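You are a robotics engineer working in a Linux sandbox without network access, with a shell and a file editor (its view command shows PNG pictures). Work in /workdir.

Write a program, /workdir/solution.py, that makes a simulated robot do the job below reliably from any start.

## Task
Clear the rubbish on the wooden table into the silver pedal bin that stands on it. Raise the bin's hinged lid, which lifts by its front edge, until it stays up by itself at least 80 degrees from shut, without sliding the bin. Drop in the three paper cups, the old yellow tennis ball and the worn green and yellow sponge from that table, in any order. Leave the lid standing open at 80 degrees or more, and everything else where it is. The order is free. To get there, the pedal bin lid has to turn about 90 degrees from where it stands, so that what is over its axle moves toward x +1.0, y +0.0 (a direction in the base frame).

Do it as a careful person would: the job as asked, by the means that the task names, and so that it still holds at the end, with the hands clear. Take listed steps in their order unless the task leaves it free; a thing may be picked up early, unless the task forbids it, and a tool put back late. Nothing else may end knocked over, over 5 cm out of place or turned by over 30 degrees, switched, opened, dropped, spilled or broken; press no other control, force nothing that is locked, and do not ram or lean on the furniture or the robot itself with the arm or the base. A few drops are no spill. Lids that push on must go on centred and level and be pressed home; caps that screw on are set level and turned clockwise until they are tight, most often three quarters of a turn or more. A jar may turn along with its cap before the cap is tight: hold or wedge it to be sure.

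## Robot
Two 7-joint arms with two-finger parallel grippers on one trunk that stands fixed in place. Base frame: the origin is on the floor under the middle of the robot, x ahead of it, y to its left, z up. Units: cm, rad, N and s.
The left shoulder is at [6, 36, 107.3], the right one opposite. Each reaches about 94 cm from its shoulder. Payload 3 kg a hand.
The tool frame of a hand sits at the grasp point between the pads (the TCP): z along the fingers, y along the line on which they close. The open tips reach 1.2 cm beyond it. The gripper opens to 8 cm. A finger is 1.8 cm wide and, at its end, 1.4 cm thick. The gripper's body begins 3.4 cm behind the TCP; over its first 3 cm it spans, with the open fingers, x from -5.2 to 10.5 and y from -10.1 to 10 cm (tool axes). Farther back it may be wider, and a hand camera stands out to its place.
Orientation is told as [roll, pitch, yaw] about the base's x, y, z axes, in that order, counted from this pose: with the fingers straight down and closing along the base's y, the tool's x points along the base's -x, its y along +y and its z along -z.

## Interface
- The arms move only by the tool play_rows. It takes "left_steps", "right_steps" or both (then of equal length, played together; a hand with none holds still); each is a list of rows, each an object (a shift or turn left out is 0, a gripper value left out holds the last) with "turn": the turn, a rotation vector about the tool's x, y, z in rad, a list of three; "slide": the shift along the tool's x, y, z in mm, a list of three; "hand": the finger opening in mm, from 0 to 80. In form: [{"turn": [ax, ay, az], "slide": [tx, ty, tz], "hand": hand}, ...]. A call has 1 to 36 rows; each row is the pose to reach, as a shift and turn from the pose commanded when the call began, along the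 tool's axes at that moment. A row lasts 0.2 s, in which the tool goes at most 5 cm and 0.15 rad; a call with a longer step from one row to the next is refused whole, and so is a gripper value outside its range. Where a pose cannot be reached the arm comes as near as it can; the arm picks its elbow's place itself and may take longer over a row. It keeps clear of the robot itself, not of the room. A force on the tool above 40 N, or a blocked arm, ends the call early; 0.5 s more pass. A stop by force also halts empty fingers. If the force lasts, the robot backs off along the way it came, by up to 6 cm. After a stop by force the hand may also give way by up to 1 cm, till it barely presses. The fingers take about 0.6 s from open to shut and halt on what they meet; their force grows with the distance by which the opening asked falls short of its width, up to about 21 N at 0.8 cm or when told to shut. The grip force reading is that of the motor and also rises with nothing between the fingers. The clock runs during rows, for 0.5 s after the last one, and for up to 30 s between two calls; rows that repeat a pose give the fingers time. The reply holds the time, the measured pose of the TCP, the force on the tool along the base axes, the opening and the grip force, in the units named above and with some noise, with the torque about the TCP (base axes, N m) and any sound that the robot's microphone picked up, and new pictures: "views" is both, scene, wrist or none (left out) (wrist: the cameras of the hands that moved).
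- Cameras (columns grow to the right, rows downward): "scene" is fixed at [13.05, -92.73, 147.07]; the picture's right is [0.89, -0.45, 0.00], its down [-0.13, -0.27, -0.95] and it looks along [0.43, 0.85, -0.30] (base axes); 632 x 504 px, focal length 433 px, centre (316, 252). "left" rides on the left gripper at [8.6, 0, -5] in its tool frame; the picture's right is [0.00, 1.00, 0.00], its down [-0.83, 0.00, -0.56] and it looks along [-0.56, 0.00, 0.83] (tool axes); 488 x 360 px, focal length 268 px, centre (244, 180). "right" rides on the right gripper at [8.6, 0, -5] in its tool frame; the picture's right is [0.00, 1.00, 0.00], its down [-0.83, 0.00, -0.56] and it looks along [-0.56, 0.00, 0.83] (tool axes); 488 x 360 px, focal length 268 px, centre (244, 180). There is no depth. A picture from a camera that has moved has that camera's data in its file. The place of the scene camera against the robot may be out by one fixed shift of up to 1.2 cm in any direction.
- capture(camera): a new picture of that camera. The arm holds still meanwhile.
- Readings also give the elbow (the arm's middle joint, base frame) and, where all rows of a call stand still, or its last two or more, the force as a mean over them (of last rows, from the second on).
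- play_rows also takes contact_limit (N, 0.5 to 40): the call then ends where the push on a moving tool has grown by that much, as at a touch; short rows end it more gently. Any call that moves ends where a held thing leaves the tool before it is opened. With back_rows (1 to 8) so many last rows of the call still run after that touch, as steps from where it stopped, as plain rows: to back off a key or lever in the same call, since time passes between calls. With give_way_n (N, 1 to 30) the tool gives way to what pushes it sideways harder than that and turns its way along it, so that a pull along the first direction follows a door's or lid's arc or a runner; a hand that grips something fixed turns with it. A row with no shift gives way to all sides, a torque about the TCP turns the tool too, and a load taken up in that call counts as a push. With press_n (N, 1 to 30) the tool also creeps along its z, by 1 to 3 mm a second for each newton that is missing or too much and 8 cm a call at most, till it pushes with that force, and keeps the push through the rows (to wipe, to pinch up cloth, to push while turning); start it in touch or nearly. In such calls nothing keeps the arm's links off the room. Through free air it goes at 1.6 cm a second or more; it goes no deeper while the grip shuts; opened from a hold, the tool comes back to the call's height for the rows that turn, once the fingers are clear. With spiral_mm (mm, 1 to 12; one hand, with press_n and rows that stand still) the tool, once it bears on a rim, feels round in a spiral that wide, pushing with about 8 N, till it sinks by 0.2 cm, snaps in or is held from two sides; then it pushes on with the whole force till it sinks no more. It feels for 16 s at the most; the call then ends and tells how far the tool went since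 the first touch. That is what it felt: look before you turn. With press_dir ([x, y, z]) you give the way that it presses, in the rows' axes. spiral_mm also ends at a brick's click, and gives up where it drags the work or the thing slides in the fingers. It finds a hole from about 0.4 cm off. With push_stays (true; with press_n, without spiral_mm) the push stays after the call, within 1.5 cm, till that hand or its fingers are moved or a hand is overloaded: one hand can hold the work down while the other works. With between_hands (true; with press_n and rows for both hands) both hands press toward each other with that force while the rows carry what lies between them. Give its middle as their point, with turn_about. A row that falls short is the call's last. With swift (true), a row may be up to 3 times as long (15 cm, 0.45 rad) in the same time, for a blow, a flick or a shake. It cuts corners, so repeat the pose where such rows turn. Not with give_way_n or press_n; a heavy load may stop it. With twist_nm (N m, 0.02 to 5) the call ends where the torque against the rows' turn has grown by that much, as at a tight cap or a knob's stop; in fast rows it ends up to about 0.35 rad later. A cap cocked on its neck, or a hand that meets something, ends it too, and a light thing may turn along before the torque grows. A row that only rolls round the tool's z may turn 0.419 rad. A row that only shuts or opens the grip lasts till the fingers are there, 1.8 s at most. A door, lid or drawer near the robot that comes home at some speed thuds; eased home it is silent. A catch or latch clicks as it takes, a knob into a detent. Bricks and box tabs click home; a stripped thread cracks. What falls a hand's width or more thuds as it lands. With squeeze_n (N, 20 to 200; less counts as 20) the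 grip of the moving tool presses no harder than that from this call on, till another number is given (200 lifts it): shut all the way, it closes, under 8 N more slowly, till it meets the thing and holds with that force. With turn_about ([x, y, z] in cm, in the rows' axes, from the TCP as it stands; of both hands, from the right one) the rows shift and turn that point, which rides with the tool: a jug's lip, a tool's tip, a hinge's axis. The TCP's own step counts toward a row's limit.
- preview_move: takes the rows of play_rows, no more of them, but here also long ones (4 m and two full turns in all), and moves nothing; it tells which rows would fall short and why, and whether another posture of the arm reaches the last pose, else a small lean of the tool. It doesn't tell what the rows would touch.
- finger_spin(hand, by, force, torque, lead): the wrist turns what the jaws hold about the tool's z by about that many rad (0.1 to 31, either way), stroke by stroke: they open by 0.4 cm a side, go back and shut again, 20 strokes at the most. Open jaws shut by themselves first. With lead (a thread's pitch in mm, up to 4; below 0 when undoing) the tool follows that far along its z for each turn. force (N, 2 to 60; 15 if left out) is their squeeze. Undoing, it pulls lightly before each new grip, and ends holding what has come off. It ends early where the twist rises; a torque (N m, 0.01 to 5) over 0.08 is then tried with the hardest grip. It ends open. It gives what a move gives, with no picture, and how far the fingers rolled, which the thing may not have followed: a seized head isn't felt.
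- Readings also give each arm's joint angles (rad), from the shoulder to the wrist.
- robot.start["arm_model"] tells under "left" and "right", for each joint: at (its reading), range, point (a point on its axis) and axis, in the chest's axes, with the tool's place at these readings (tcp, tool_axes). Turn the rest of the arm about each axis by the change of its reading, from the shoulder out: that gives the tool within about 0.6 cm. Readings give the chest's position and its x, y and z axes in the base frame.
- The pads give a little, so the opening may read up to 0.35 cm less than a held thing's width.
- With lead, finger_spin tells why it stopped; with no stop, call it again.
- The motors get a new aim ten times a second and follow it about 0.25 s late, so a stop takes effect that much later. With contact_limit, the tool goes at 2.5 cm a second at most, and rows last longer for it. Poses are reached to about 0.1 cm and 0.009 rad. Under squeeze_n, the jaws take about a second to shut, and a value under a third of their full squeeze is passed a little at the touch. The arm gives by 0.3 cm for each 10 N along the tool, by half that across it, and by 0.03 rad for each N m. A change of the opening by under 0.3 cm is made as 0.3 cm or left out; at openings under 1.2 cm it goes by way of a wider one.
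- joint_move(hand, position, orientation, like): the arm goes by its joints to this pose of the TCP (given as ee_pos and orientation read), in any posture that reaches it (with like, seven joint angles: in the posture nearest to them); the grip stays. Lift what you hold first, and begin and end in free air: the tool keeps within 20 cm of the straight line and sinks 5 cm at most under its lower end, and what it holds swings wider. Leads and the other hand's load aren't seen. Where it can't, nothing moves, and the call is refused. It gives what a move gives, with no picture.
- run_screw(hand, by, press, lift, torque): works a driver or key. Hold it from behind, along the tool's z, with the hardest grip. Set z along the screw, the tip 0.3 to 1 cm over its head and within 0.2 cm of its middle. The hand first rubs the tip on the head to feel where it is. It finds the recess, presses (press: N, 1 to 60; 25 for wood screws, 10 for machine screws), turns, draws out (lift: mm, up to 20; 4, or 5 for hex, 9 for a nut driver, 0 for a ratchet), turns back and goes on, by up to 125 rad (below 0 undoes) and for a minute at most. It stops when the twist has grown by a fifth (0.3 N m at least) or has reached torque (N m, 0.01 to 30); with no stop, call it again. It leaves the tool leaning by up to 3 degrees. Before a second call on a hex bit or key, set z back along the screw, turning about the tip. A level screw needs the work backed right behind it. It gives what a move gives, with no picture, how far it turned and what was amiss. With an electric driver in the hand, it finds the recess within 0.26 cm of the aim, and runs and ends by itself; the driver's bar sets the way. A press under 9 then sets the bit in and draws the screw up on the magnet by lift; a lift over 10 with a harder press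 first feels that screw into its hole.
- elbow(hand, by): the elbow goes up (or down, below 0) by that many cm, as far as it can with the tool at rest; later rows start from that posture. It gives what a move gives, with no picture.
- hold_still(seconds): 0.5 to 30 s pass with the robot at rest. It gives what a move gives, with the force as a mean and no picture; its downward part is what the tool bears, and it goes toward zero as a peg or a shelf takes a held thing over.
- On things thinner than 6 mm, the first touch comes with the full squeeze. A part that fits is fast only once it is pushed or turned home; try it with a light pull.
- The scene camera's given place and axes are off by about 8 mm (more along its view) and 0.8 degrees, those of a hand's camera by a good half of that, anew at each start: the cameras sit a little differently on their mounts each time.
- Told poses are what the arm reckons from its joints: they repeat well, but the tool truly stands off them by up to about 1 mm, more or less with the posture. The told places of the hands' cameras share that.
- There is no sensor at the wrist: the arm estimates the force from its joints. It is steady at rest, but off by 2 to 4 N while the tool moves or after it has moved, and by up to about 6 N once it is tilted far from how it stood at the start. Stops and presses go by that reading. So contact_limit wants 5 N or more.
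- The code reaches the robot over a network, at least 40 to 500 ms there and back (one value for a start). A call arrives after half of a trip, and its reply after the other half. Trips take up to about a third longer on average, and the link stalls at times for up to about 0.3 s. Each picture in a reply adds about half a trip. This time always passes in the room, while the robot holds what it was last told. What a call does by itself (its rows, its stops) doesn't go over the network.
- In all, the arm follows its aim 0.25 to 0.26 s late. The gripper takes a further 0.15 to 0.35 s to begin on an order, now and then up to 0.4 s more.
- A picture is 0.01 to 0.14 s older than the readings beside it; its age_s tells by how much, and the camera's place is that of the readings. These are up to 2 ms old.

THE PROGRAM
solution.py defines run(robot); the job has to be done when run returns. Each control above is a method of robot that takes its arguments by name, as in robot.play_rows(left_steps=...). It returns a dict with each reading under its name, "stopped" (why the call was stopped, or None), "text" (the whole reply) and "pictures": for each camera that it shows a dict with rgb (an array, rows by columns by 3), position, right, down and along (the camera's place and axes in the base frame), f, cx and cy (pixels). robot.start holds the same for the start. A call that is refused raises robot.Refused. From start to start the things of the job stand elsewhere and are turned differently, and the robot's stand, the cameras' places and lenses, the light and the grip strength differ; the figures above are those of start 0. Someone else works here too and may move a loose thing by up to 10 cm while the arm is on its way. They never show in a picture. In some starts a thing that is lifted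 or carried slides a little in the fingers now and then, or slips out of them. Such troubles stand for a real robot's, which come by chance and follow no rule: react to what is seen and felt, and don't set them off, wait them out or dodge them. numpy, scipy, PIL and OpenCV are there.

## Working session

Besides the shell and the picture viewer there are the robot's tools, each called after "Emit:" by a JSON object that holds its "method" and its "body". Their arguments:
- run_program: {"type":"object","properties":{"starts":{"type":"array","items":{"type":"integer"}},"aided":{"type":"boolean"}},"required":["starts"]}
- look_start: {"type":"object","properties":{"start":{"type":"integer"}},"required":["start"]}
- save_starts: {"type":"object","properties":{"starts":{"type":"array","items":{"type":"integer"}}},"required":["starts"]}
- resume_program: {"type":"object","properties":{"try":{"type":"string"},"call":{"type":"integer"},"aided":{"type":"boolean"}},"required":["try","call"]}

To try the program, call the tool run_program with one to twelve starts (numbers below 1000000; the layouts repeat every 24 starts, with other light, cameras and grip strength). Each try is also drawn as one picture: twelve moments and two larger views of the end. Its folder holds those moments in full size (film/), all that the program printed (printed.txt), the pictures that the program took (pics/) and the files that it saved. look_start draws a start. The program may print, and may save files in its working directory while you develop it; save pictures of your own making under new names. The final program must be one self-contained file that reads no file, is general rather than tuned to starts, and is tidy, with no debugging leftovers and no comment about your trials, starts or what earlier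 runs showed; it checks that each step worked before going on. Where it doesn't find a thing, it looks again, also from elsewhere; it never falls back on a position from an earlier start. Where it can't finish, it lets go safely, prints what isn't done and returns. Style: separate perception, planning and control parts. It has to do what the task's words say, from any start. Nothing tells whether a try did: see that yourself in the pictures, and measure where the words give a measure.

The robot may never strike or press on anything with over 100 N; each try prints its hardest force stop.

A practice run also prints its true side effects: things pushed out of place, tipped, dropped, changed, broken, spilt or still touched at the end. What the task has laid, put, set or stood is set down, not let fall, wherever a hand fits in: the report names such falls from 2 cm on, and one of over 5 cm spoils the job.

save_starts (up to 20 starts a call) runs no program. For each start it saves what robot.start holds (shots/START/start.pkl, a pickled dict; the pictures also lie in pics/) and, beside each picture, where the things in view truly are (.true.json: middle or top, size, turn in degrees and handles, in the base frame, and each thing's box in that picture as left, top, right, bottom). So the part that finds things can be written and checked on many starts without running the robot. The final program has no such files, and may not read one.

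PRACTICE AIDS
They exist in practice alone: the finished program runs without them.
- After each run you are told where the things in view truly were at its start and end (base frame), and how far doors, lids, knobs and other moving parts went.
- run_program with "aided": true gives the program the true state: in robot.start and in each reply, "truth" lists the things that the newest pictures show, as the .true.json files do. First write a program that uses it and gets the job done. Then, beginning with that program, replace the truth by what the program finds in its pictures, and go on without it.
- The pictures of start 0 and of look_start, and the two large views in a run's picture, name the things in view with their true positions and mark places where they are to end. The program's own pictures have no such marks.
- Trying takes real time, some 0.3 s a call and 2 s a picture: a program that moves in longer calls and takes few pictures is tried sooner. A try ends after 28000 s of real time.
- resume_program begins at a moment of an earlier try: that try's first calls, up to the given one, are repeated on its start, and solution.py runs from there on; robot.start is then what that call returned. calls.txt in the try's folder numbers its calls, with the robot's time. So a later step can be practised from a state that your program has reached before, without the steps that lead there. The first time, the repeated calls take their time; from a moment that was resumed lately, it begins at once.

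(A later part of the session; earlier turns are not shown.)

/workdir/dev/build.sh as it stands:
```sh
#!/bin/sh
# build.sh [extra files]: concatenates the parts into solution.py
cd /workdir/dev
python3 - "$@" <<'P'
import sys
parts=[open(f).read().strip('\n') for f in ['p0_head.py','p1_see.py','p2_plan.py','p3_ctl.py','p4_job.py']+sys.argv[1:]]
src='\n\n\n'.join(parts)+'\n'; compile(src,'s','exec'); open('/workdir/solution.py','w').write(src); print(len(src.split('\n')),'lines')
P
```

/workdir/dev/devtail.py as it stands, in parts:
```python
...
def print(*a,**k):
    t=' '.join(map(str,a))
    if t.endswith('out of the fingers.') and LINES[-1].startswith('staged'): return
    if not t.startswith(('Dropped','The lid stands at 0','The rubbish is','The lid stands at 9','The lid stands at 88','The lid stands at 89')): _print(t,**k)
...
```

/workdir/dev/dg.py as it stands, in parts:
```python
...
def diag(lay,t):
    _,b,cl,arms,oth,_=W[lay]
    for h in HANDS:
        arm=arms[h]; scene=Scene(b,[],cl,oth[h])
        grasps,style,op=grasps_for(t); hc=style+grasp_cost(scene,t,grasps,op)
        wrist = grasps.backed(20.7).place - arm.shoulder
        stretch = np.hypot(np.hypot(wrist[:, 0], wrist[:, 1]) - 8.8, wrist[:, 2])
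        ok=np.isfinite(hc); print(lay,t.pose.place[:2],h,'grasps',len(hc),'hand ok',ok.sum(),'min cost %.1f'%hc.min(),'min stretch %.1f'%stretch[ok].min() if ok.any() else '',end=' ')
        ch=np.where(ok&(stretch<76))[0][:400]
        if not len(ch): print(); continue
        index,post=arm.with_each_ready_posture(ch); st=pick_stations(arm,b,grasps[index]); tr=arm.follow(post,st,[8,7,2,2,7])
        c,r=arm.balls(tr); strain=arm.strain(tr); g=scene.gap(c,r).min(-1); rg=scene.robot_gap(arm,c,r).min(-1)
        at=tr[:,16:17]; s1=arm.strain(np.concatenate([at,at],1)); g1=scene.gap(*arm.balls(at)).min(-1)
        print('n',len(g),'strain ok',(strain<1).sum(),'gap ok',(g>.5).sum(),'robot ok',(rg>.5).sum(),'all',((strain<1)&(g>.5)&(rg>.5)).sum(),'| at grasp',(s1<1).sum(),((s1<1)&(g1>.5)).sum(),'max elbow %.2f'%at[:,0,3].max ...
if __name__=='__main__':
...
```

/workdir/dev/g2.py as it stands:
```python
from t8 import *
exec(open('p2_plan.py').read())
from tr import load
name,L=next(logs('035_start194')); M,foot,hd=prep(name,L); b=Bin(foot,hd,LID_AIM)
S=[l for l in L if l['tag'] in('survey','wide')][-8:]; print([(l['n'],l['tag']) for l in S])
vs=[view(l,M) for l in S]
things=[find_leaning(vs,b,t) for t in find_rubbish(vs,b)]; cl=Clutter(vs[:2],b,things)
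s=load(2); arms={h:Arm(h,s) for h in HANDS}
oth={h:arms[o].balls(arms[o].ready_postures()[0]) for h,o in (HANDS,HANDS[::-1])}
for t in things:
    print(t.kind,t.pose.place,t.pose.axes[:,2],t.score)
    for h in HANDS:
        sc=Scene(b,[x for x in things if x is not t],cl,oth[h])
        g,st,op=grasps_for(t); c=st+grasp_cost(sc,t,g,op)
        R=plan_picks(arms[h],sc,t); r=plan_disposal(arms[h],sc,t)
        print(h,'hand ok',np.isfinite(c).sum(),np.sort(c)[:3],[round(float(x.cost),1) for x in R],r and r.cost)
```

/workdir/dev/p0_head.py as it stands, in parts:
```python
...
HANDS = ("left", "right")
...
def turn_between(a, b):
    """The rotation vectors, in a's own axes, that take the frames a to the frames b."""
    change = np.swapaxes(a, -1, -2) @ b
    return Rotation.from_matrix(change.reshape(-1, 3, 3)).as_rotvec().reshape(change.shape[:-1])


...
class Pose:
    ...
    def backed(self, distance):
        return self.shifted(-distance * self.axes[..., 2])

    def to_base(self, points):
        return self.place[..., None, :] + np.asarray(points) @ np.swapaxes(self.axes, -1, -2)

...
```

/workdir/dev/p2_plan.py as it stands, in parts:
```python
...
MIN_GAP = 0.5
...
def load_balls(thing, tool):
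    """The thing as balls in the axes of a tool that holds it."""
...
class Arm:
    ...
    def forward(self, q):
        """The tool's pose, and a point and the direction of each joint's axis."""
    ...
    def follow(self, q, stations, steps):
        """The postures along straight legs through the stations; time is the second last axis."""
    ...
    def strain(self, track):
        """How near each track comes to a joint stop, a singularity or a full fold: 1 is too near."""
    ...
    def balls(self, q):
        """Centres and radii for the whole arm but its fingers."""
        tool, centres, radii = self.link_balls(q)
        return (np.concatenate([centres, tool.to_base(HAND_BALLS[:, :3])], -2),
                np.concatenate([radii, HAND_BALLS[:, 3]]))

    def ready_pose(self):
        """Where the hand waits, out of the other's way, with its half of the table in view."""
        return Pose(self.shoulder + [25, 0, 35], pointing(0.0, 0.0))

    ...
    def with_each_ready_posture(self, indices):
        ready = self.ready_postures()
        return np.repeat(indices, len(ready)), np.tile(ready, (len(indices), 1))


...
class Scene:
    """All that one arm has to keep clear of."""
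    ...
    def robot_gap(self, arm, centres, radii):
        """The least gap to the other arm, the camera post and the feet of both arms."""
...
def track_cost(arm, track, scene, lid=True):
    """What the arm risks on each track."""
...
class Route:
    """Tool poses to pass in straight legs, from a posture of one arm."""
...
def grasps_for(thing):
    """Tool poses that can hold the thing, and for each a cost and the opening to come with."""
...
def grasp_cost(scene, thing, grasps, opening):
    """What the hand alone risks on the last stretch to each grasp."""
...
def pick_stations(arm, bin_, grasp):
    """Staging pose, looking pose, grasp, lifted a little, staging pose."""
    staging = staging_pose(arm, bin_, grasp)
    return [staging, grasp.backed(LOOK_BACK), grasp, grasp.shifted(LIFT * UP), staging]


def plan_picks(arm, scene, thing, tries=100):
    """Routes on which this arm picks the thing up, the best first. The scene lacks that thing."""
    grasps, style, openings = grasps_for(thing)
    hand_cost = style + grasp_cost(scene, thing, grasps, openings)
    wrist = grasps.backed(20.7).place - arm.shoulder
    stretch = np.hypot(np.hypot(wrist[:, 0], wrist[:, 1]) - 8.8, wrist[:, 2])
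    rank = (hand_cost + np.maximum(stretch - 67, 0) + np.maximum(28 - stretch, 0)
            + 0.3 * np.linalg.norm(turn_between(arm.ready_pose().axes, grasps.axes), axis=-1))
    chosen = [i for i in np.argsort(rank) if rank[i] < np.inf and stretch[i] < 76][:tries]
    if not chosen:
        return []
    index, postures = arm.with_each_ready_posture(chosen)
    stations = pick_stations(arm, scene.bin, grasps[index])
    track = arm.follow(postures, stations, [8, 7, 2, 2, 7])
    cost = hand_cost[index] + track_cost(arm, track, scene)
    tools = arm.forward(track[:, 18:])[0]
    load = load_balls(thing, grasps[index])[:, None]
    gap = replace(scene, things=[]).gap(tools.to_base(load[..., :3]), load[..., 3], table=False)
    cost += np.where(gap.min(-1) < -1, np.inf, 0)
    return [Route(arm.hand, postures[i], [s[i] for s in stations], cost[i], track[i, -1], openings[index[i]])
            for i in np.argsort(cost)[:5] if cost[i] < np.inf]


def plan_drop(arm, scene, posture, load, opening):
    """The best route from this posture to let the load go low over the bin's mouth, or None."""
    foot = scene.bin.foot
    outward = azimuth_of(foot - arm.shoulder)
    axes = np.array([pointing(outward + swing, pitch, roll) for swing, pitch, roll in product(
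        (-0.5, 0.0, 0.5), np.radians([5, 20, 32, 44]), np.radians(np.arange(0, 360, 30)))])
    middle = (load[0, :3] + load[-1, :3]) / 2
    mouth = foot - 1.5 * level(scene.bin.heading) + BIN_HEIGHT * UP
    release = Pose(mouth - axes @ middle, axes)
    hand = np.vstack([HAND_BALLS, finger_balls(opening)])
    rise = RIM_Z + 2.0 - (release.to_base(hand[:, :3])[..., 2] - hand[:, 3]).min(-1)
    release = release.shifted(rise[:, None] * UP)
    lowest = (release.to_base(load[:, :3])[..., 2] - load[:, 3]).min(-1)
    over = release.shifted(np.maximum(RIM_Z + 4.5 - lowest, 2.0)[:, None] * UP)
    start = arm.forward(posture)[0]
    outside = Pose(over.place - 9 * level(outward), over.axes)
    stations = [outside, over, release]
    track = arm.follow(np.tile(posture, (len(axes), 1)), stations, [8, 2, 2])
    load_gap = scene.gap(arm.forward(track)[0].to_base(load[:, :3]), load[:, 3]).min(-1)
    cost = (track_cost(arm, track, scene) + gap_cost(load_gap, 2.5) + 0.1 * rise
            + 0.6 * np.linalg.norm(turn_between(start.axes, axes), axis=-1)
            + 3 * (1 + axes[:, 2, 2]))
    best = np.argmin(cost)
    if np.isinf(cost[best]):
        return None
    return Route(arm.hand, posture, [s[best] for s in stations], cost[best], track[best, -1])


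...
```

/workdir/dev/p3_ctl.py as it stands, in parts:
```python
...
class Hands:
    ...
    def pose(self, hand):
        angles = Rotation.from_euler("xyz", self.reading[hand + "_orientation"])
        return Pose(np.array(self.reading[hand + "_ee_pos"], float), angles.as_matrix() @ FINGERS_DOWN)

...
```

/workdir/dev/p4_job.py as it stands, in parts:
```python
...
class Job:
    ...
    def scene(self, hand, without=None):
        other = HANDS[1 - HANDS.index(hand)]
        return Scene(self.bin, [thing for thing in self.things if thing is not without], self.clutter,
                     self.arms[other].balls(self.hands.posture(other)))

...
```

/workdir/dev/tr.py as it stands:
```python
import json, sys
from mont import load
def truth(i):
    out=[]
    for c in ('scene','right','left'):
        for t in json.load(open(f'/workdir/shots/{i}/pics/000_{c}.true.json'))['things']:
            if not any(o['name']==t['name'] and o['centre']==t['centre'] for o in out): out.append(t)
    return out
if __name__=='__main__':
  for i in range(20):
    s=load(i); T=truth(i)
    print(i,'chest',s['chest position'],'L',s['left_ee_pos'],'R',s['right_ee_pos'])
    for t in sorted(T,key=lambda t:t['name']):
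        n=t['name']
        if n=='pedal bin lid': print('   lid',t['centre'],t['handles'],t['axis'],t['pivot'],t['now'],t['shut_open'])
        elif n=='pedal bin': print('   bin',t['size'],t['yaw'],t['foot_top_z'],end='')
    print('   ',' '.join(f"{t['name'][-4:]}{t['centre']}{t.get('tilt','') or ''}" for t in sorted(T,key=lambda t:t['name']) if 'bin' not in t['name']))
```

```bash
cd /workdir/dev; cat p1_see.py
```

```text
# ======================================================================================
# Perception
#
# Every thing is made of convex parts of one colour each. A pose fits a picture as well as each
# part's colour is found just inside the part's outline and not just outside it.
# ======================================================================================

OUTLINE_MARKS = 48
# The least score that counts as a find.
FOUND = {"cup": 0.33, "ball": 0.2, "sponge": 0.45, "bin": 0.15, "tab": 0.4}


def ring(radius, *heights):
    return np.vstack([radius * COMPASS + z * UP for z in heights])


def block(*ranges):
    return np.array(list(product(*ranges)), float)


@dataclass
class Part:
    """The hull of some points, its colour, and how far to either side of its outline to look."""
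    points: np.ndarray
    colour: str
    reach: float = 2.0


def cup_part(low, high, colour):
    return Part(np.vstack([ring(cup_radius(z), z) for z in (low, high)]), colour)


BALL = Part(BALL_RADIUS * np.vstack([ring(np.cos(a), np.sin(a)) for a in np.linspace(-1.4, 1.4, 9)]), "felt")
SPONGE = Part(np.vstack([corner * (SPONGE_HALF - [0.8, 0.8, 0]) + 0.8 * COMPASS[::3]
                         for corner in block((-1, 1), (-1, 1), (-1, 1))]), "foam")
WHOLE = {"cup": cup_part(-5.6, 5.6, "cup"), "ball": BALL, "sponge": SPONGE}
BANDS = {"cup": [cup_part(-5.6, -3.6, "paper"), cup_part(-3.6, 3.0, "sleeve"), cup_part(3.0, 5.6, "paper")],
         "ball": [BALL], "sponge": [SPONGE]}
BIN_PARTS = [Part(ring(12.65, 0.1, 1.2), "dark", 0.9),
             Part(ring(12.1, BIN_HEIGHT - 1.25, BIN_HEIGHT - 0.5), "dark", 0.9),
             Part(block((-17.4, -12.2), (-4.5, 4.5), (3.0, 4.0)), "dark", 1.3)]
LID_PARTS = [Part(block((-TAB_REACH, -24.8), (-TAB_WIDTH / 2, TAB_WIDTH / 2), (0, 0.55)), "dark", 0.9),
             Part(ring(BIN_RADIUS, 0.0, 0.3) - [12.2, 0, 0], "edge", 0.5)]

# How each kind can rest: its middle's height, its axes, and the turn that brings it back on itself.
CUP_TAPER = np.arctan2(CUP_MOUTH - CUP_FOOT, CUP_HEIGHT)
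RESTS = {"cup": [(CUP_HEIGHT / 2, np.eye(3), 0), (CUP_HEIGHT / 2, turn([np.pi, 0, 0]), 0),
                 ((CUP_MOUTH + CUP_FOOT) / 2, turn([0, np.pi / 2 - CUP_TAPER, 0]), 2 * np.pi)],
         "ball": [(BALL_RADIUS, np.eye(3), 0)],
         "sponge": [(SPONGE_HALF[2], np.eye(3), np.pi), (SPONGE_HALF[1], turn([np.pi / 2, 0, 0]), np.pi)]}


@dataclass
class Calibration:
    """How far a camera sits off its told place, in the tool's axes, and the table's colour as it sees it."""
    mount: tuple = (0.0, 0.0, 0.0)
    wood: tuple = (0.13, -0.24, 4.8)


def colours_of(rgb):
    """Each pixel's redness and blueness against its green, and its lightness, as logarithms."""
    red, green, blue = np.moveaxis(np.log(cv2.GaussianBlur(np.float32(rgb), (0, 0), 0.7) + 6), -1, 0)
    return np.stack([red - green, blue - green, (red + green + blue) / 3], -1)


def colour_maps(colours, wood):
    """How much each pixel looks like each surface. Colours are taken against the table's own."""
    def over(value, low, high):
        return np.clip((value - low) / (high - low), 0, 1)

    alike = np.abs(colours - wood)[..., :2].max(-1) < 0.06
    if alike.sum() > 2000:
        wood = np.median(colours[alike], axis=0)
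    r, b, light = np.moveaxis(colours - wood, -1, 0)
    paper = over(b - r, 0.05, 0.17) * over(b - r, 0.44, 0.34) * over(light, -1.2, -0.8)
    brown = over(r, 0.03, 0.1) * over(r, 0.4, 0.28) * over(r - b, 0.03, 0.15)
    navy = over(light, -0.45, -0.75) * over(r, -0.5, -0.35) * over(np.hypot(r, b), 0.05, 0.1)
    return {"paper": paper, "cup": np.maximum.reduce([paper, brown, navy]),
            "sleeve": 1.8 * brown + 0.5 * navy,
            "felt": over(b, -0.4, -0.9) * over(r, -0.03, -0.1),
            "foam": over(r + b, -0.14, -0.3) * over(r, 0.14, 0.08) * over(np.abs(b + 0.3), 0.55, 0.4),
            "table": over(np.hypot(r, b), 0.13, 0.07) * over(light, -1.3, -1.0),
            "plastic": over(light, -0.1, -0.4) * over(b - r, 0.08, 0.2),
            "dark": -light / 0.5, "edge": light / 0.2}


def outline(pixels):
    """Evenly spaced marks on the hull of each set of pixels, and the outward normals there."""
    corners = np.take_along_axis(pixels, np.argmax(pixels @ COMPASS[:, :2].T, -2)[..., None], -2)
    sides = np.roll(corners, -1, -2) - corners
    lengths = np.linalg.norm(sides, axis=-1) + 1e-9
    ends = np.cumsum(lengths, -1)
    spots = (np.arange(OUTLINE_MARKS) + 0.5) / OUTLINE_MARKS * ends[..., -1:]
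    side = (spots[..., None] > ends[..., None, :]).sum(-1)
    along = np.take_along_axis(sides / lengths[..., None], side[..., None], -2)
    past = spots - np.take_along_axis(ends - lengths, side, -1)
    marks = np.take_along_axis(corners, side[..., None], -2) + past[..., None] * along
    return marks, along @ [[0, -1], [1, 0]]


def sample(image, pixels):
    """The image's values at those pixels, and NaN outside it."""
    return ndimage.map_coordinates(image, np.moveaxis(pixels, -1, 0)[::-1], order=1, cval=np.nan)


class View:
    """A picture of a hand's camera."""

    def __init__(self, picture, tool, opening, calibration):
        self.tool, self.opening = tool, opening
        self.camera = Pose(picture["position"] + tool.axes @ calibration.mount,
                           np.stack([picture["right"], picture["down"], picture["along"]], -1))
        self.focal, self.centre = picture["f"], np.array([picture["cx"], picture["cy"]]) - 0.5
        self.colours = colours_of(picture["rgb"])
        self.maps = colour_maps(self.colours, calibration.wood)

    def project(self, points):
        """The pixels and the depths of points."""
        own = self.camera.to_own(points)
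        depth = np.maximum(own[..., 2], 1.0)
        return self.centre + self.focal * own[..., :2] / depth[..., None], depth

    def covered_by(self, points):
        mask = np.zeros(self.maps["table"].shape, np.uint8)
        pixels = np.clip(self.project(points)[0], -9999, 9999).round().astype(np.int32)
        return cv2.fillConvexPoly(mask, cv2.convexHull(pixels), 1) > 0

    def shows(self, points):
        """Whether nearly all of the points are within the picture and clear of the fingers."""
        return np.isfinite(sample(self.maps["table"], self.project(points)[0])).mean() > 0.9

    def without_fingers(self):
        for side in (-1, 1):
            finger = np.vstack([block((-1.1, 1.1), (-0.1, 1.5), [1.3]), block((-1.2, 1.2), (0, 3), [-3.4])])
            hidden = self.covered_by(self.tool.to_base((finger + [0, self.opening / 2, 0]) * [1, side, 1]))
            for image in self.maps.values():
                image[hidden] = np.nan
        return self

    def fit(self, parts, poses):
        """How well each pose fits, up to 1. What is out of sight counts only if it is much."""
        total = 0
        for part in parts:
            pixels, depth = self.project(poses.to_base(part.points))
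            marks, normals = outline(pixels)
            reach = part.reach * self.focal / depth.mean(-1)[..., None, None]
            steps = np.array([np.maximum(share * reach, 1.0) * normals for share in (0.08, 0.2, 0.5, 1.0)])
            image = self.maps[part.colour]
            contrast = np.clip(sample(image, marks - steps) - sample(image, marks + steps), -1, 1).mean(0)
            if part.colour == "edge":
                contrast = np.abs(contrast)
            seen = np.isfinite(contrast).sum(-1)
            total = total + np.nansum(contrast, -1) / np.maximum(seen, 0.7 * OUTLINE_MARKS)
        return total / len(parts)

    def fit_of(self, kind, poses):
        """How well a piece of rubbish fits. Of a cup's white ends, one may be hidden behind the other."""
        whole = self.fit([WHOLE[kind]], poses)
        if kind != "cup":
            return whole
        foot, sleeve, mouth = (self.fit([band], poses) for band in BANDS[kind])
        return (whole + np.maximum(foot, mouth) + sleeve / 2) / 2

    def agreement(self, parts, pose):
        """The pixels that the parts cover at that pose, and how well the worst colour agrees there.

        A colour that is due on few pixels only gets the benefit of the doubt.
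        """
        painted = np.full(self.maps["table"].shape, "", object)
        for part in sorted(parts, key=lambda part: -np.linalg.norm(
                pose.to_base(part.points).mean(0) - self.camera.place)):
            painted[self.covered_by(pose.to_base(part.points))] = part.colour
        found = [self.maps[colour][painted == colour] for colour in {part.colour for part in parts}]
        doubt = 50 + 0.15 * (painted != "").sum()
        return painted != "", min((np.nansum(f) + doubt) / (np.isfinite(f).sum() + doubt) for f in found)


def climb(score, starts, steps, rounds=9):
    """From each start, the nearby parameters of highest score, and that score."""
    moves = np.array(list(product(*[(0, -step, step) if step else (0,) for step in steps])))
    for shrink in 0.67 ** np.arange(rounds):
        tries = starts[:, None] + shrink * moves
        scores = score(tries)
        starts = tries[np.arange(len(tries)), scores.argmax(1)]
    return starts, scores.max(1)


def search(score, grid, steps, spacing, count):
    """The peaks of score, best first, climbed from the best rows of grid that lie well apart."""
    scores = np.concatenate([score(chunk) for chunk in np.array_split(grid, len(grid) // 1000 + 1)])
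    starts = []
    while len(starts) < count and scores.max() > -np.inf:
        starts.append(grid[scores.argmax()])
        scores[np.linalg.norm(grid[:, :2] - starts[-1][:2], axis=1) < spacing] = -np.inf
    peaks, scores = climb(score, np.array(starts), steps)
    order = np.argsort(-scores)
    return peaks[order], scores[order]


def find_mount(views):
    """How far a camera sits off its told place, in the tool's axes, by where it sees the finger pads."""
    def pads(view):
        across = view.opening / 2 + np.array([0.05, 0.97])
        return [Part(block((-0.87, 0.87), side * across, (-0.42, 1.12)), "dark", 0.25) for side in (-1, 1)]

    def score(mounts):
        return sum(view.fit(pads(view), view.tool.shifted(-mounts @ view.tool.axes.T)) for view in views)

    span = np.linspace(-1.4, 1.4, 15)
    return search(score, block(span, span, span), [0.12] * 3, 0.1, 4)[0][0]


def on_table(parameters, height):
    """The places of parameters that begin with x and y."""
    return np.concatenate([parameters[..., :2], np.full_like(parameters[..., :1], TABLE_Z + height)], -1)


def find_wood(view):
    """The table's colour, from a view that shows much of it."""
    pixels = view.project(block(np.arange(25, 85), np.arange(-60, 60), [TABLE_Z]))[0]
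    return np.nanmedian([sample(plane, pixels) for plane in np.moveaxis(view.colours, -1, 0)], axis=1)


def bin_of(parameters):
    return Bin(on_table(parameters, 0.0), parameters[..., 2], parameters[..., 3])


def bin_fit(views, parameters, body_parts, lid_parts):
    bins = bin_of(parameters)
    fits = [len(parts) * view.fit(parts, poses) for view in views
            for parts, poses in ((body_parts, bins.pose), (lid_parts, bins.lid())) if parts]
    return sum(fits) / len(views) / len(body_parts + lid_parts)


def find_bin(views):
    """The bin, taken to be shut, and how well it fits: first its place, then its heading."""
    grid = block(np.arange(35, 100), np.arange(-50, 51), [0], [0])
    places = search(lambda p: bin_fit(views, p, BIN_PARTS[:2], []), grid, [0.5, 0.5, 0, 0], 3, 6)[0]
    grid = np.vstack([places + [0, 0, heading, 0] for heading in np.radians(np.arange(-180, 180, 4))])
    peaks, scores = search(lambda p: bin_fit(views, p, BIN_PARTS, LID_PARTS[:1]), grid,
                           [0.3, 0.3, 0.03, 0], 1, 3)
    return bin_of(peaks[0]), scores[0]


def refind_bin(views, bin_, radius, swing=0.0):
    """The bin anew, within that distance of where it was and turned by a few swings, and its fit."""
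    span = np.linspace(-radius, radius, 2 * int(radius / 0.7) + 1)
    grid = block(span, span, [0], [0]) + [*bin_.foot[:2], bin_.heading, bin_.lid_angle]
    peaks, scores = search(lambda p: bin_fit(views, p, BIN_PARTS, LID_PARTS), grid,
                           [0.35, 0.35, swing, 0], 1, 3)
    return bin_of(peaks[0]), scores[0]


def find_tab(view, bin_):
    """The bin as a close view of its shut lid's tab places it, or None."""
    span = np.arange(-2.5, 2.6, 0.4)
    grid = block(span, span, [0], [0]) + [*bin_.foot[:2], bin_.heading, 0]
    tab = [replace(LID_PARTS[0], colour="plastic")]
    peaks, scores = search(lambda p: bin_fit([view], p, [], tab), grid, [0.2, 0.2, 0, 0], 1, 3)
    return bin_of(peaks[0]) if scores[0] > FOUND["tab"] else None


def mouth_is_open(views, bin_):
    """Whether the black inside of the bin shows where the shut lid would be."""
    mouth = bin_.pose.to_base(ring(BIN_RADIUS - 2, BIN_HEIGHT))
    return np.nanmedian(np.concatenate([view.maps["dark"][view.covered_by(mouth)] for view in views])) > 1.5


def find_lid_angle(views, bin_):
    degrees = np.arange(20, 100, 0.5) if mouth_is_open(views, bin_) else np.arange(0, 40, 0.5)
    grid = block(bin_.foot[:1], bin_.foot[1:2], [bin_.heading], np.radians(degrees))
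    return grid[bin_fit(views, grid, [], LID_PARTS).argmax(), 3]


def find_things(view, kind, spots, rests):
    """The things of that kind that rest in one of these ways over these spots of the table, best first."""
    candidates = []
    for height, axes, period in rests:
        def poses(parameters):
            return Pose(on_table(parameters, height), turn(parameters[..., 2:] * UP) @ axes)

        likely = spots[sample(view.maps[WHOLE[kind].colour], view.project(on_table(spots, height))[0]) > 0.3]
        if len(likely):
            grid = np.vstack([likely + yaw * UP for yaw in np.arange(0, period + 0.1, np.pi / 8)])
            steps = [0.6, 0.6, 0.15 if period else 0]
            for peak, fit in zip(*search(lambda p: view.fit_of(kind, poses(p)), grid, steps, 4, 8)):
                covered, share = view.agreement(BANDS[kind], poses(peak))
                candidates.append((Thing(kind, poses(peak), fit * share), covered))
    found, taken = [], False
    for thing, covered in sorted(candidates, key=lambda candidate: -candidate[0].score):
        if thing.score > FOUND[kind] and (covered & taken).sum() < 0.4 * covered.sum():
            found.append(thing)
            taken = taken | covered
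    return found


def in_sight(view, bin_, points):
    """For each point, whether the view looks down on it steeply enough and the bin doesn't hide it."""
    sights = view.camera.place + np.multiply.outer(np.linspace(0, 1, 25), points - view.camera.place)
    x, y, z = np.moveaxis(bin_.pose.to_own(sights), -1, 0)
    hidden = ((np.hypot(x, y) < BIN_RADIUS + 1) & (z < BIN_HEIGHT + 2)).any(0)
    return ~hidden & (unit(view.camera.place - points)[..., 2] > 0.56)


def views_of(thing, views, bin_):
    """Those of the views that show the whole of the thing."""
    points = thing.pose.to_base(WHOLE[thing.kind].points)
    return [view for view in views if view.shows(points) and in_sight(view, bin_, thing.pose.place)]


def find_rubbish(views, bin_):
    """The things that are found in a third or more of the views of them, each at its best sighting."""
    spots = block(np.arange(5, 105, 1.5), np.arange(-100, 100, 1.5), [0])
    spots = spots[np.hypot(spots[:, 0], np.abs(spots[:, 1]) - 30) < 104]
    sightings = []
    for view, kind in product(views, RUBBISH):
        for thing in find_things(view, kind, spots[in_sight(view, bin_, on_table(spots, 3.0))], RESTS[kind]):
            if views_of(thing, [view], bin_):
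                sightings.append((thing.score / np.sum((thing.pose.place - view.camera.place) ** 2), thing))
    groups = []
    for _, thing in sorted(sightings, key=lambda sighting: -sighting[0]):
        alike = [group for group in groups if group[0].kind == thing.kind and apart(group[0], thing) < 7]
        if alike:
            alike[0].append(thing)
        else:
            groups.append([thing])
    return [group[0] for group in groups if 3 * len(group) >= len(views_of(group[0], views, bin_))]


def find_leaning(views, bin_, thing):
    """The thing as it leans on another or lies on top of it, if the views agree much better on that."""
    kind, views = thing.kind, views_of(thing, views, bin_)

    def poses(parameters):
        axes = thing.pose.axes @ turn(parameters[..., 3:])
        height = np.abs(parameters[..., 2]) - (axes[..., 2, :] @ WHOLE[kind].points.T).min(-1)
        return Pose(on_table(parameters, 0.0) + height[..., None] * UP, axes)

    def score(parameters):
        return np.mean([view.fit_of(kind, poses(parameters)) for view in views], axis=0)

    start = np.array([[*thing.pose.place[:2], 0, 0, 0, 0]])
    resting = climb(score, start, [0.6, 0.6, 0, 0, 0, 0])[1][0]
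    if len(views) < 2 or resting > 0.6:
        return thing
    span = np.arange(-4, 5, 2)
    tilts = np.linspace(-np.pi, np.pi, 13) if kind == "cup" else [0]
    turns = {"cup": [0.15, 0.15, 0], "ball": [0, 0, 0], "sponge": [0.2, 0.2, 0.2]}[kind]
    grid = start + block(span, span, [0], tilts, tilts, [0])
    peaks, scores = search(score, grid, [1, 1, 1.5, *turns], 1, 3)
    return Thing(kind, poses(peaks[0]), scores[0]) if scores[0] > resting + 0.15 else thing


def find_again(view, thing):
    """The thing as the view shows it near its last place, resting as it did or otherwise; or None."""
    span = np.arange(-6, 6.1, 1.0)
    spots = block(span, span, [0]) + [*thing.pose.place[:2], 0]
    rests = RESTS[thing.kind] + [(thing.pose.place[2] - TABLE_Z, thing.pose.axes, 0)]
    return min(find_things(view, thing.kind, spots, rests), key=lambda seen: apart(seen, thing), default=None)


class Clutter:
    """What else stands on the table: the space over it that no view has seen to be empty."""
    CELL = 2.0
    CORNER = np.array([0.0, -100.0, TABLE_Z + 1.0])
    SHAPE = (60, 100, 9)

    def __init__(self, views, bin_, things):
        cells = self.CORNER + self.CELL * np.moveaxis(np.indices(self.SHAPE), 0, -1)
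        known = [bin_.pose.to_base(ring(BIN_RADIUS + 1.5, 0, BIN_HEIGHT + 4)),
                 bin_.pose.to_base(BIN_PARTS[2].points * 1.1)]
        known += [thing.pose.to_base(1.25 * WHOLE[thing.kind].points) for thing in things]
        seen, empty = False, False
        for view in views:
            bare = cv2.medianBlur(np.uint8(view.maps["table"] > 0.5), 7)
            clear_to = np.where(np.isnan(view.maps["table"]), np.nan, 999.0 * bare)
            for points in known:
                clear_to[view.covered_by(points) & (clear_to < 999)] = view.project(points)[1].max()
            pixels, depth = view.project(cells)
            limit = sample(clear_to, pixels.round())
            seen, empty = seen | np.isfinite(limit), empty | (depth < limit)
        filled = seen & ~empty
        self.field = self.CELL * np.where(filled, 0.5 - ndimage.distance_transform_edt(filled),
                                          ndimage.distance_transform_edt(~filled) - 0.5)

    def distance(self, points):
        index = np.moveaxis((points - self.CORNER) / self.CELL, -1, 0)
        above = np.maximum(index[2] - self.SHAPE[2] + 1, 0) * self.CELL
        flat = ndimage.map_coordinates(self.field, index, order=1, mode="nearest")
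        return np.where(above > 0, np.hypot(np.maximum(flat, 0), above), flat)
```

```bash
cd /workdir/dev; time python3 g2.py
```

```text
[(215, 'survey'), (216, 'survey'), (218, 'wide'), (220, 'wide'), (222, 'wide'), (226, 'wide'), (228, 'wide'), (230, 'wide')]
cup [50.56  1.7  79.72] [ 0.38 -0.92  0.13] 0.8964837440402207
left hand ok 495 [0.41 0.54 0.65] [] None
right hand ok 495 [0.41 0.54 0.65] [] None
cup [ 65.5  -49.4   79.72] [-0.68 -0.72  0.13] 0.6974922835965685
left hand ok 673 [6.   6.21 6.21] [] None
right hand ok 673 [6.   6.21 6.21] [] None
real	0m22.999s
user	0m22.455s
sys	0m0.736s
```

```bash
cd /workdir/dev; cat > g3.py <<'E'
exec(open('g2.py').read().split('for t in things:')[0])
def parts(arm,scene,thing,tries=100):
    grasps, style, openings = grasps_for(thing)
    hand_cost = style + grasp_cost(scene, thing, grasps, openings)
    wrist = grasps.backed(20.7).place - arm.shoulder
    stretch = np.hypot(np.hypot(wrist[:, 0], wrist[:, 1]) - 8.8, wrist[:, 2])
    rank = (hand_cost + np.maximum(stretch - 67, 0) + np.maximum(28 - stretch, 0)
            + 0.3 * np.linalg.norm(turn_between(arm.ready_pose().axes, grasps.axes), axis=-1))
    chosen = [i for i in np.argsort(rank) if rank[i] < np.inf and stretch[i] < 76][:tries]
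    print(arm.hand,'chosen',len(chosen))
    if not chosen: return
    index, postures = arm.with_each_ready_posture(chosen)
    stations = pick_stations(arm, scene.bin, grasps[index])
    track = arm.follow(postures, stations, [8, 7, 2, 2, 7])
    c,r=arm.balls(track)
    tools = arm.forward(track[:, 18:])[0]
    load = load_balls(thing, grasps[index])[:, None]
    gap = replace(scene, things=[]).gap(tools.to_base(load[..., :3]), load[..., 3], table=False)
    print(' strain ok',(arm.strain(track)<=1).sum(),'gap ok',(scene.gap(c,r).min(-1)>MIN_GAP).sum(),'robot ok',(scene.robot_gap(arm,c,r).min(-1)>MIN_GAP).sum(),'track ok',np.isfinite(track_cost(arm,track,scene)).sum(),'load ok',(gap.min(-1)>=-1).sum(), gap[0].round(1))
for t in things:
    print(t.kind,t.pose.place,t.pose.axes[:,2],t.score)
    for h in HANDS:
        sc=Scene(b,[x for x in things if x is not t],cl,oth[h])
        for n in (100,700): parts(arms[h],sc,t,n)
print(b.foot)
E
python3 g3.py
```

```text
[(215, 'survey'), (216, 'survey'), (218, 'wide'), (220, 'wide'), (222, 'wide'), (226, 'wide'), (228, 'wide'), (230, 'wide')]
cup [50.56  1.7  79.72] [ 0.38 -0.92  0.13] 0.8964837440402207
left chosen 100
 strain ok 308 gap ok 398 robot ok 388 track ok 297 load ok 0 [-1.6 -0.9 -0.2  0.4  1.2  3.6  7.4 11.5]
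left chosen 495
 strain ok 1036 gap ok 1972 robot ok 1784 track ok 907 load ok 15 [-1.6 -0.9 -0.2  0.4  1.2  3.6  7.4 11.5]
right chosen 100
 strain ok 149 gap ok 380 robot ok 323 track ok 75 load ok 0 [-1.6 -0.9 -0.2  0.5  1.2  3.7  7.4 11.6]
right chosen 495
 strain ok 1005 gap ok 1862 robot ok 1671 track ok 793 load ok 0 [-1.6 -0.9 -0.2  0.5  1.2  3.7  7.4 11.6]
cup [ 65.5  -49.4   79.72] [-0.68 -0.72  0.13] 0.6974922835965685
left chosen 0
left chosen 0
right chosen 100
 strain ok 187 gap ok 17 robot ok 400 track ok 0 load ok 400 [16.7 16.4 16.1 15.9 15.7 16.  16.9 17. ]
right chosen 673
 strain ok 1296 gap ok 1284 robot ok 2692 track ok 668 load ok 2692 [16.7 16.4 16.1 15.9 15.7 16.  16.9 17. ]
[ 59.88 -14.93  76.  ]
```

```bash
cd /workdir/dev; cp p2_plan.py p2_v4.py; python3 - <<'E'
s=open('p2_plan.py').read()
a=s.index('def plan_picks('); b=s.index('def plan_drop(')
new='''def pick_routes(arm, scene, thing, grasps, hand_costs, openings):
    """The few best of the routes to these grasps."""
    index, postures = arm.with_each_ready_posture(range(len(openings)))
    stations = pick_stations(arm, scene.bin, grasps[index])
    track = arm.follow(postures, stations, [8, 7, 2, 2, 7])
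    cost = hand_costs[index] + track_cost(arm, track, scene)
    tools = arm.forward(track[:, 16:])[0]
    load = load_balls(thing, grasps[index])[:, None]
    gap = replace(scene, things=[]).gap(tools.to_base(load[..., :3]), load[..., 3], table=False)
    cost += np.where(gap.min(-1) < np.minimum(gap[:, 0] - 0.3, -1), np.inf, 0)
    return [Route(arm.hand, postures[i], [s[i] for s in stations], cost[i], track[i, -1], openings[index[i]])
            for i in np.argsort(cost)[:5] if cost[i] < np.inf]


def plan_picks(arm, scene, thing, batch=100):
    """Routes on which this arm picks the thing up, the best first. The scene lacks that thing."""
    grasps, style, openings = grasps_for(thing)
    hand_costs = style + grasp_cost(scene, thing, grasps, openings)
    wrist = grasps.backed(20.7).place - arm.shoulder
    stretch = np.hypot(np.hypot(wrist[:, 0], wrist[:, 1]) - 8.8, wrist[:, 2])
    rank = (hand_costs + np.maximum(stretch - 67, 0) + np.maximum(28 - stretch, 0)
            + 0.3 * np.linalg.norm(turn_between(arm.ready_pose().axes, grasps.axes), axis=-1))
    promising = [i for i in np.argsort(rank) if rank[i] < np.inf and stretch[i] < 76][:4 * batch]
    routes = []
    for first in range(0, len(promising), batch):
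        chosen = promising[first:first + batch]
        if routes and routes[0].cost < rank[chosen[0]] + 5:
            break
        routes += pick_routes(arm, scene, thing, grasps[chosen], hand_costs[chosen], openings[chosen])
        routes.sort(key=lambda route: route.cost)
    return routes[:5]


'''
open('p2_plan.py','w').write(s[:a]+new+s[b:])
E
time python3 g2.py; (python3 mc.py lying 2 150 > o1.txt &  python3 mc.py cup 1 150 > o2.txt; wait; cat o1.txt o2.txt)
```

```text
[(215, 'survey'), (216, 'survey'), (218, 'wide'), (220, 'wide'), (222, 'wide'), (226, 'wide'), (228, 'wide'), (230, 'wide')]
cup [50.56  1.7  79.72] [ 0.38 -0.92  0.13] 0.8964837440402207
left hand ok 495 [0.41 0.54 0.65] [0.7, 0.7, 0.7, 0.9, 0.9] 1.274375850128028
right hand ok 495 [0.41 0.54 0.65] [1.5, 1.5, 1.5, 1.6, 1.9] 2.0999146740382573
cup [ 65.5  -49.4   79.72] [-0.68 -0.72  0.13] 0.6974922835965685
left hand ok 673 [6.   6.21 6.21] [] None
right hand ok 673 [6.   6.21 6.21] [25.4, 25.5, 25.9, 26.2, 26.8] 26.228052003013108
15 cup [ 89. -30.] rel [ 24. -30.] gap 20.5 yaw -160 cost 30.9
1 cup [79. -4.] rel [ 14. -14.] gap 0.5 yaw 87 cost inf
1 cup [82. -3.] rel [ 17. -13.] gap 1.7 yaw 116 cost inf
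14 cup [ 88. -24.] rel [ 23. -14.] gap 7.6 yaw 169 cost inf
12 cup [ 71. -19.] rel [  6. -19.] gap 3.7 yaw 6 cost inf
16 cup [ 92. -32.] rel [ 32. -27.] gap 21.8 yaw 108 cost 25.4
6 cup [79. -7.] rel [  9. -17.] gap 0.3 yaw 98 cost inf
12 cup [ 68. -17.] rel [  3. -17.] gap 0.2 yaw -11 cost inf
1 cup [93. -1.] rel [ 28. -11.] gap 12.8 yaw 78 cost 20.0
17 cup [ 57. -20.] rel [ -3. -30.] gap 10.9 yaw 34 cost 15.5
1 cup [76. -3.] rel [ 11. -13.] gap 1.7 yaw -131 cost inf
13 cup [ 87. -12.] rel [ 12. -17.] gap 1.8 yaw 175 cost inf
6 cup [90.  0.] rel [ 20. -10.] gap 3.9 yaw 88 cost inf
13 cup [87. 30.] rel [12. 25.] gap 8.9 yaw 103 cost 22.1
0 cup [ 85. -40.] rel [ 10. -30.] gap 12.9 yaw 44 cost 25.1
1 cup [93.  8.] rel [28. -2.] gap 9.5 yaw -124 cost inf
6 cup [90.  1.] rel [20. -9.] gap 4.4 yaw -132 cost 23.7
14 cup [ 89. -25.] rel [ 24. -15.] gap 9.6 yaw -78 cost 42.9
lying n 150 none 10 >15 18 >8 32 median 3.7
1 cup [90.  2.] rel [25. -8.] gap 9.0 yaw 0 cost inf
19 cup [ 89. -18.] rel [ 29. -13.] gap 14.7 yaw 0 cost 16.0
cup n 150 none 1 >15 2 >8 3 median 0.9
real	0m27.238s
user	0m26.326s
sys	0m1.075s
```

```bash
cd /workdir/dev; cat slipcup.py; ./build.sh devtail.py slipcup.py
```

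```text
import random,time as _t
random.seed(_t.time())
PLAN={'cup':[1,1,1,1,1,1],'ball':[],'sponge':[]}; STATE={'k':None}
_go=Job.carry
def go(self,hand,stations,way_out,**o):
    if STATE['k'] is not None and self.hands.holds_something(hand):
        if STATE['k']==0:
            STATE['k']=None; self.way_out=way_out
            self.hands.move(hand,[self.hands.pose(hand).toward(stations[0],random.uniform(.3,1))])
            LINES.append('staged slip at %s n%d'%(self.hands.pose(hand).place.round(),self.hands.robot.n))
            self.hands.grip(hand,8.0); self.hands.grip(hand,0.0); raise Setback('staged')
        STATE['k']-=1
    _go(self,hand,stations,way_out,**o)
Job.carry=go
_d=Job.dispose_of
def d(self,route,thing):
    STATE['k']=random.choice([1,1,2]) if thing.pose.axes[2,2]>.9 and PLAN[thing.kind] and PLAN[thing.kind].pop(0) else None
    _d(self,route,thing)
Job.dispose_of=d
1436 lines
```

Emit:
{"method": "run_program", "body": {"starts": [194,195,197,199], "aided": true}}

```text
start 194: the program ran to its end; ended at 1095 s after 435 calls; force stops 0; side effects: none; picture: runs/036_start194/film.png
truly, at the start (base frame, cm): pedal bin lid middle [59.9, -15.0, 112.3], turned to -0.0 degrees (shut 0.0, open 94.0); paper cup middle [51.0, -34.0, 81.6], turned -11.0 degrees; pedal bin middle [60.0, -15.0, 93.2], turned -90.0 degrees; paper cup middle [49.3, 12.9, 81.6], turned -114.0 degrees; paper cup middle [84.0, -34.6, 81.6], turned -9.0 degrees; tennis ball middle [72.4, 7.6, 79.3], turned -105.0 degrees; sponge middle [32.9, 12.4, 77.6]
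truly, at the end (base frame, cm): pedal bin lid middle [73.6, -15.0, 123.5], turned to 88.6 degrees (shut 0.0, open 94.0); pedal bin middle [60.0, -15.0, 93.2], turned -90.0 degrees
truly, parts that move: pedal bin lid turns from 0 (shut) to 94 (open) degrees: -0 at the start, -0 to 88.6 on the way, 88.6 at the end; pedal turns from 0 (shut) to 6 (open) degrees: -0 at the start, -0 to -0 on the way, -0 at the end; table box left latch turns from 0 (shut) to 150 (open) degrees: 148 at the start, 148 to 148 on the way, 148 at the end; table box carry handle turns from 0 (shut) to 92 (open) degrees: -0 at the start, -0 to -0 on the way, -0 at the end
Setback: the cup is not where it was seen before.
   cup [ 32.7 -37.3] up0.1 s0.97/0.59 d0.4 left c1.8 n123 tilt14 o8.0
   [124 play_rows] stopped in row 2 (left hand): the held thing left the tool; the commanded pose is now the   ['cup [ 32.7 -37.3] up0.1 s0.97/0.59 d0.4 left c1.8 n123 tilt14 o8.0']
Setback: the cup slipped out of the fingers.
   cup [ 38.9 -42.7] up0.1 s0.94/0.71 d0.3 right c2.1 n154 tilt22 o8.0
   [155 play_rows] stopped in row 2 (right hand): the held thing left the tool; the commanded pose is now the  ['cup [ 38.9 -42.7] up0.1 s0.94/0.71 d0.3 right c2.1 n154 tilt22 o8.0']
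Setback: the cup slipped out of the fingers.
   cup [45.3 15.3] up0.1 s0.94/1.00 d0.2 right c1.2 n254 tilt10 o8.0
   [255 play_rows] stopped in row 2 (right hand): the held thing left the tool; the commanded pose is now the  ['cup [45.3 15.3] up0.1 s0.94/1.00 d0.2 right c1.2 n254 tilt10 o8.0']
   [257 play_rows] stopped in row 2 (right hand): the held thing left the tool; the commanded pose is now the  ['cup [45.3 15.3] up0.1 s0.94/1.00 d0.2 right c1.2 n254 tilt10 o8.0']
   cup [ 67.3 -42.9] up0.1 s0.91/0.93 d0.4 right c9.5 n334 tilt20 o8.0
   [335 play_rows] stopped in row 2 (right hand): the held thing left the tool; the commanded pose is now the  ['cup [ 67.3 -42.9] up0.1 s0.91/0.93 d0.4 right c9.5 n334 tilt20 o8.0']
Setback: the cup slipped out of the fingers.
   cup [ 68.4 -44.1] up0.1 s0.93/0.48 d1.7 right c11.4 n366 tilt14 o8.0
   [367 play_rows] stopped in row 2 (right hand): the held thing left the tool; the commanded pose is now the  ['cup [ 68.4 -44.1] up0.1 s0.93/0.48 d1.7 right c11.4 n366 tilt14 o8.0']
Setback: the cup slipped out of the fingers.
   cup dq0.04 gap1.4/1.3 sh0.97 sw-0.5
   cup [ 65.3 -40.7] up0.1 s0.90/0.62 d0.5 right c10.8 n397 tilt22 o8.0
   [398 play_rows] stopped in row 2 (right hand): the held thing left the tool; the commanded pose is now the  ['cup [ 65.3 -40.7] up0.1 s0.90/0.62 d0.5 right c10.8 n397 tilt22 o8.0']
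Not done: a cup is no longer on the table but was not seen to go into the bin.

start 195: the program ran to its end; ended at 934 s after 343 calls; force stops 0; side effects: none; picture: runs/036_start195/film.png
truly, at the start (base frame, cm): pedal bin lid middle [64.9, -5.0, 112.3], turned to -0.0 degrees (shut 0.0, open 94.0); paper cup middle [50.8, -29.8, 81.6], turned -111.0 degrees; pedal bin middle [65.0, -5.0, 93.2], turned -90.0 degrees; paper cup middle [51.3, 20.8, 81.6], turned -161.0 degrees; paper cup middle [84.8, -32.5, 81.6], turned -25.0 degrees; tennis ball middle [66.3, 27.5, 79.3], turned -2.0 degrees; sponge middle [33.7, 2.9, 77.6]
truly, at the end (base frame, cm): pedal bin lid middle [78.9, -5.0, 123.5], turned to 89.9 degrees (shut 0.0, open 94.0); pedal bin middle [65.0, -5.0, 93.2], turned -90.0 degrees
truly, parts that move: pedal bin lid turns from 0 (shut) to 94 (open) degrees: -0 at the start, -0 to 89.9 on the way, 89.9 at the end; pedal turns from 0 (shut) to 6 (open) degrees: -0 at the start, -0 to -0 on the way, -0 at the end; table box left latch turns from 0 (shut) to 150 (open) degrees: 148 at the start, 148 to 148 on the way, 148 at the end; table box carry handle turns from 0 (shut) to 92 (open) degrees: -0 at the start, -0 to -0 on the way, -0 at the end
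Setback: the cup is not where it was seen before.
   cup [37.5  1.6] up-1.0 s0.82/0.88 d0.2 right c0.5 n125 tilt0 o8.0
   [126 play_rows] stopped in row 2 (right hand): the held thing left the tool; the commanded pose is now the  ['cup [37.5  1.6] up-1.0 s0.82/0.88 d0.2 right c0.5 n125 tilt0 o8.0']
Setback: the cup slipped out of the fingers.
   cup [42.3 -5.2] up-0.4 s0.73/0.58 d0.4 left c4.2 n190 tilt22 o8.0
   [191 play_rows] stopped in row 2 (left hand): the held thing left the tool; the commanded pose is now the   ['cup [42.3 -5.2] up-0.4 s0.73/0.58 d0.4 left c4.2 n190 tilt22 o8.0']
   cup [ 74.7 -32.8] up0.1 s0.93/0.75 d0.8 right c8.6 n301 tilt14 o8.0
   [302 play_rows] stopped in row 2 (right hand): the held thing left the tool; the commanded pose is now the  ['cup [ 74.7 -32.8] up0.1 s0.93/0.75 d0.8 right c8.6 n301 tilt14 o8.0']
   cup [36.7  3.8] up-1.0 s0.90/0.96 d0.5 left c0.9 n323 tilt10 o8.0
   [324 play_rows] stopped in row 2 (left hand): the held thing left the tool; the commanded pose is now the   ['cup [36.7  3.8] up-1.0 s0.90/0.96 d0.5 left c0.9 n323 tilt10 o8.0']

start 197: the program ran to its end; ended at 642 s after 247 calls; force stops 0; side effects: none; picture: runs/036_start197/film.png
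truly, at the start (base frame, cm): pedal bin lid middle [69.9, -5.0, 112.3], turned to -0.0 degrees (shut 0.0, open 94.0); paper cup middle [56.7, -30.5, 81.6], turned -176.0 degrees; pedal bin middle [70.0, -5.0, 93.2], turned -90.0 degrees; paper cup middle [61.2, 23.6, 81.6], turned 20.0 degrees; paper cup middle [85.6, -32.6, 81.6], turned -120.0 degrees; tennis ball middle [87.4, 16.1, 79.3], turned -64.0 degrees; sponge middle [38.2, -9.7, 77.6]
truly, at the end (base frame, cm): pedal bin lid middle [83.8, -5.0, 123.5], turned to 89.5 degrees (shut 0.0, open 94.0); pedal bin middle [70.0, -5.0, 93.2], turned -90.0 degrees
truly, parts that move: pedal bin lid turns from 0 (shut) to 94 (open) degrees: -0 at the start, -0 to 89.5 on the way, 89.5 at the end; pedal turns from 0 (shut) to 6 (open) degrees: -0 at the start, -0 to -0 on the way, -0 at the end; table box left latch turns from 0 (shut) to 150 (open) degrees: 148 at the start, 148 to 148 on the way, 148 at the end; table box carry handle turns from 0 (shut) to 92 (open) degrees: -0 at the start, -0 to -0 on the way, -0 at the end
   cup [47.8 -9.2] up0.1 s0.92/0.92 d0.5 right c2.9 n97 tilt34 o4.5
   cup [54.9 15.7] up0.1 s0.89/0.74 d0.2 left c1.6 n151 tilt10 o8.0
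   cup [ 65.2 -32.1] up0.1 s0.88/0.94 d0.6 right c2.9 n205 tilt43 o4.5

start 199: the program ran to its end; ended at 898 s after 346 calls; force stops 0; side effects: none; picture: runs/036_start199/film.png
truly, at the start (base frame, cm): pedal bin lid middle [59.9, -5.0, 112.3], turned to -0.0 degrees (shut 0.0, open 94.0); paper cup middle [54.8, -27.4, 81.6], turned -2.0 degrees; pedal bin middle [60.0, -5.0, 93.2], turned -90.0 degrees; paper cup middle [50.6, 27.3, 81.6], turned -18.0 degrees; paper cup middle [76.2, -28.5, 81.6], turned 117.0 degrees; tennis ball middle [75.1, 13.4, 79.3], turned -92.0 degrees; sponge middle [37.7, 2.4, 77.6]
truly, at the end (base frame, cm): pedal bin lid middle [73.7, -5.0, 123.5], turned to 89.2 degrees (shut 0.0, open 94.0); pedal bin middle [60.0, -5.0, 93.2], turned -90.0 degrees
truly, parts that move: pedal bin lid turns from 0 (shut) to 94 (open) degrees: -0 at the start, -0 to 89.2 on the way, 89.2 at the end; pedal turns from 0 (shut) to 6 (open) degrees: -0 at the start, -0 to -0 on the way, -0 at the end; table box left latch turns from 0 (shut) to 150 (open) degrees: 148 at the start, 148 to 148 on the way, 148 at the end; table box carry handle turns from 0 (shut) to 92 (open) degrees: -0 at the start, -0 to -0 on the way, -0 at the end
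   cup [32.7  8.8] up0.1 s0.96/0.69 d0.5 right c1.4 n97 tilt20 o8.0
   [99 play_rows] stopped in row 7 (right hand): the held thing left the tool; the commanded pose is now the  ['cup [32.7  8.8] up0.1 s0.96/0.69 d0.5 right c1.4 n97 tilt20 o8.0']
Setback: the cup is not where it was seen before.
   cup [ 56.2 -28.5] up0.1 s0.92/0.94 d0.3 right c3.5 n180 tilt10 o8.0
   [181 play_rows] stopped in row 2 (right hand): the held thing left the tool; the commanded pose is now the  ['cup [ 56.2 -28.5] up0.1 s0.92/0.94 d0.3 right c3.5 n180 tilt10 o8.0']
   [185 play_rows] stopped in row 4 (right hand): the held thing left the tool; the commanded pose is now the  ['cup [ 56.2 -28.5] up0.1 s0.92/0.94 d0.3 right c3.5 n180 tilt10 o8.0']
```

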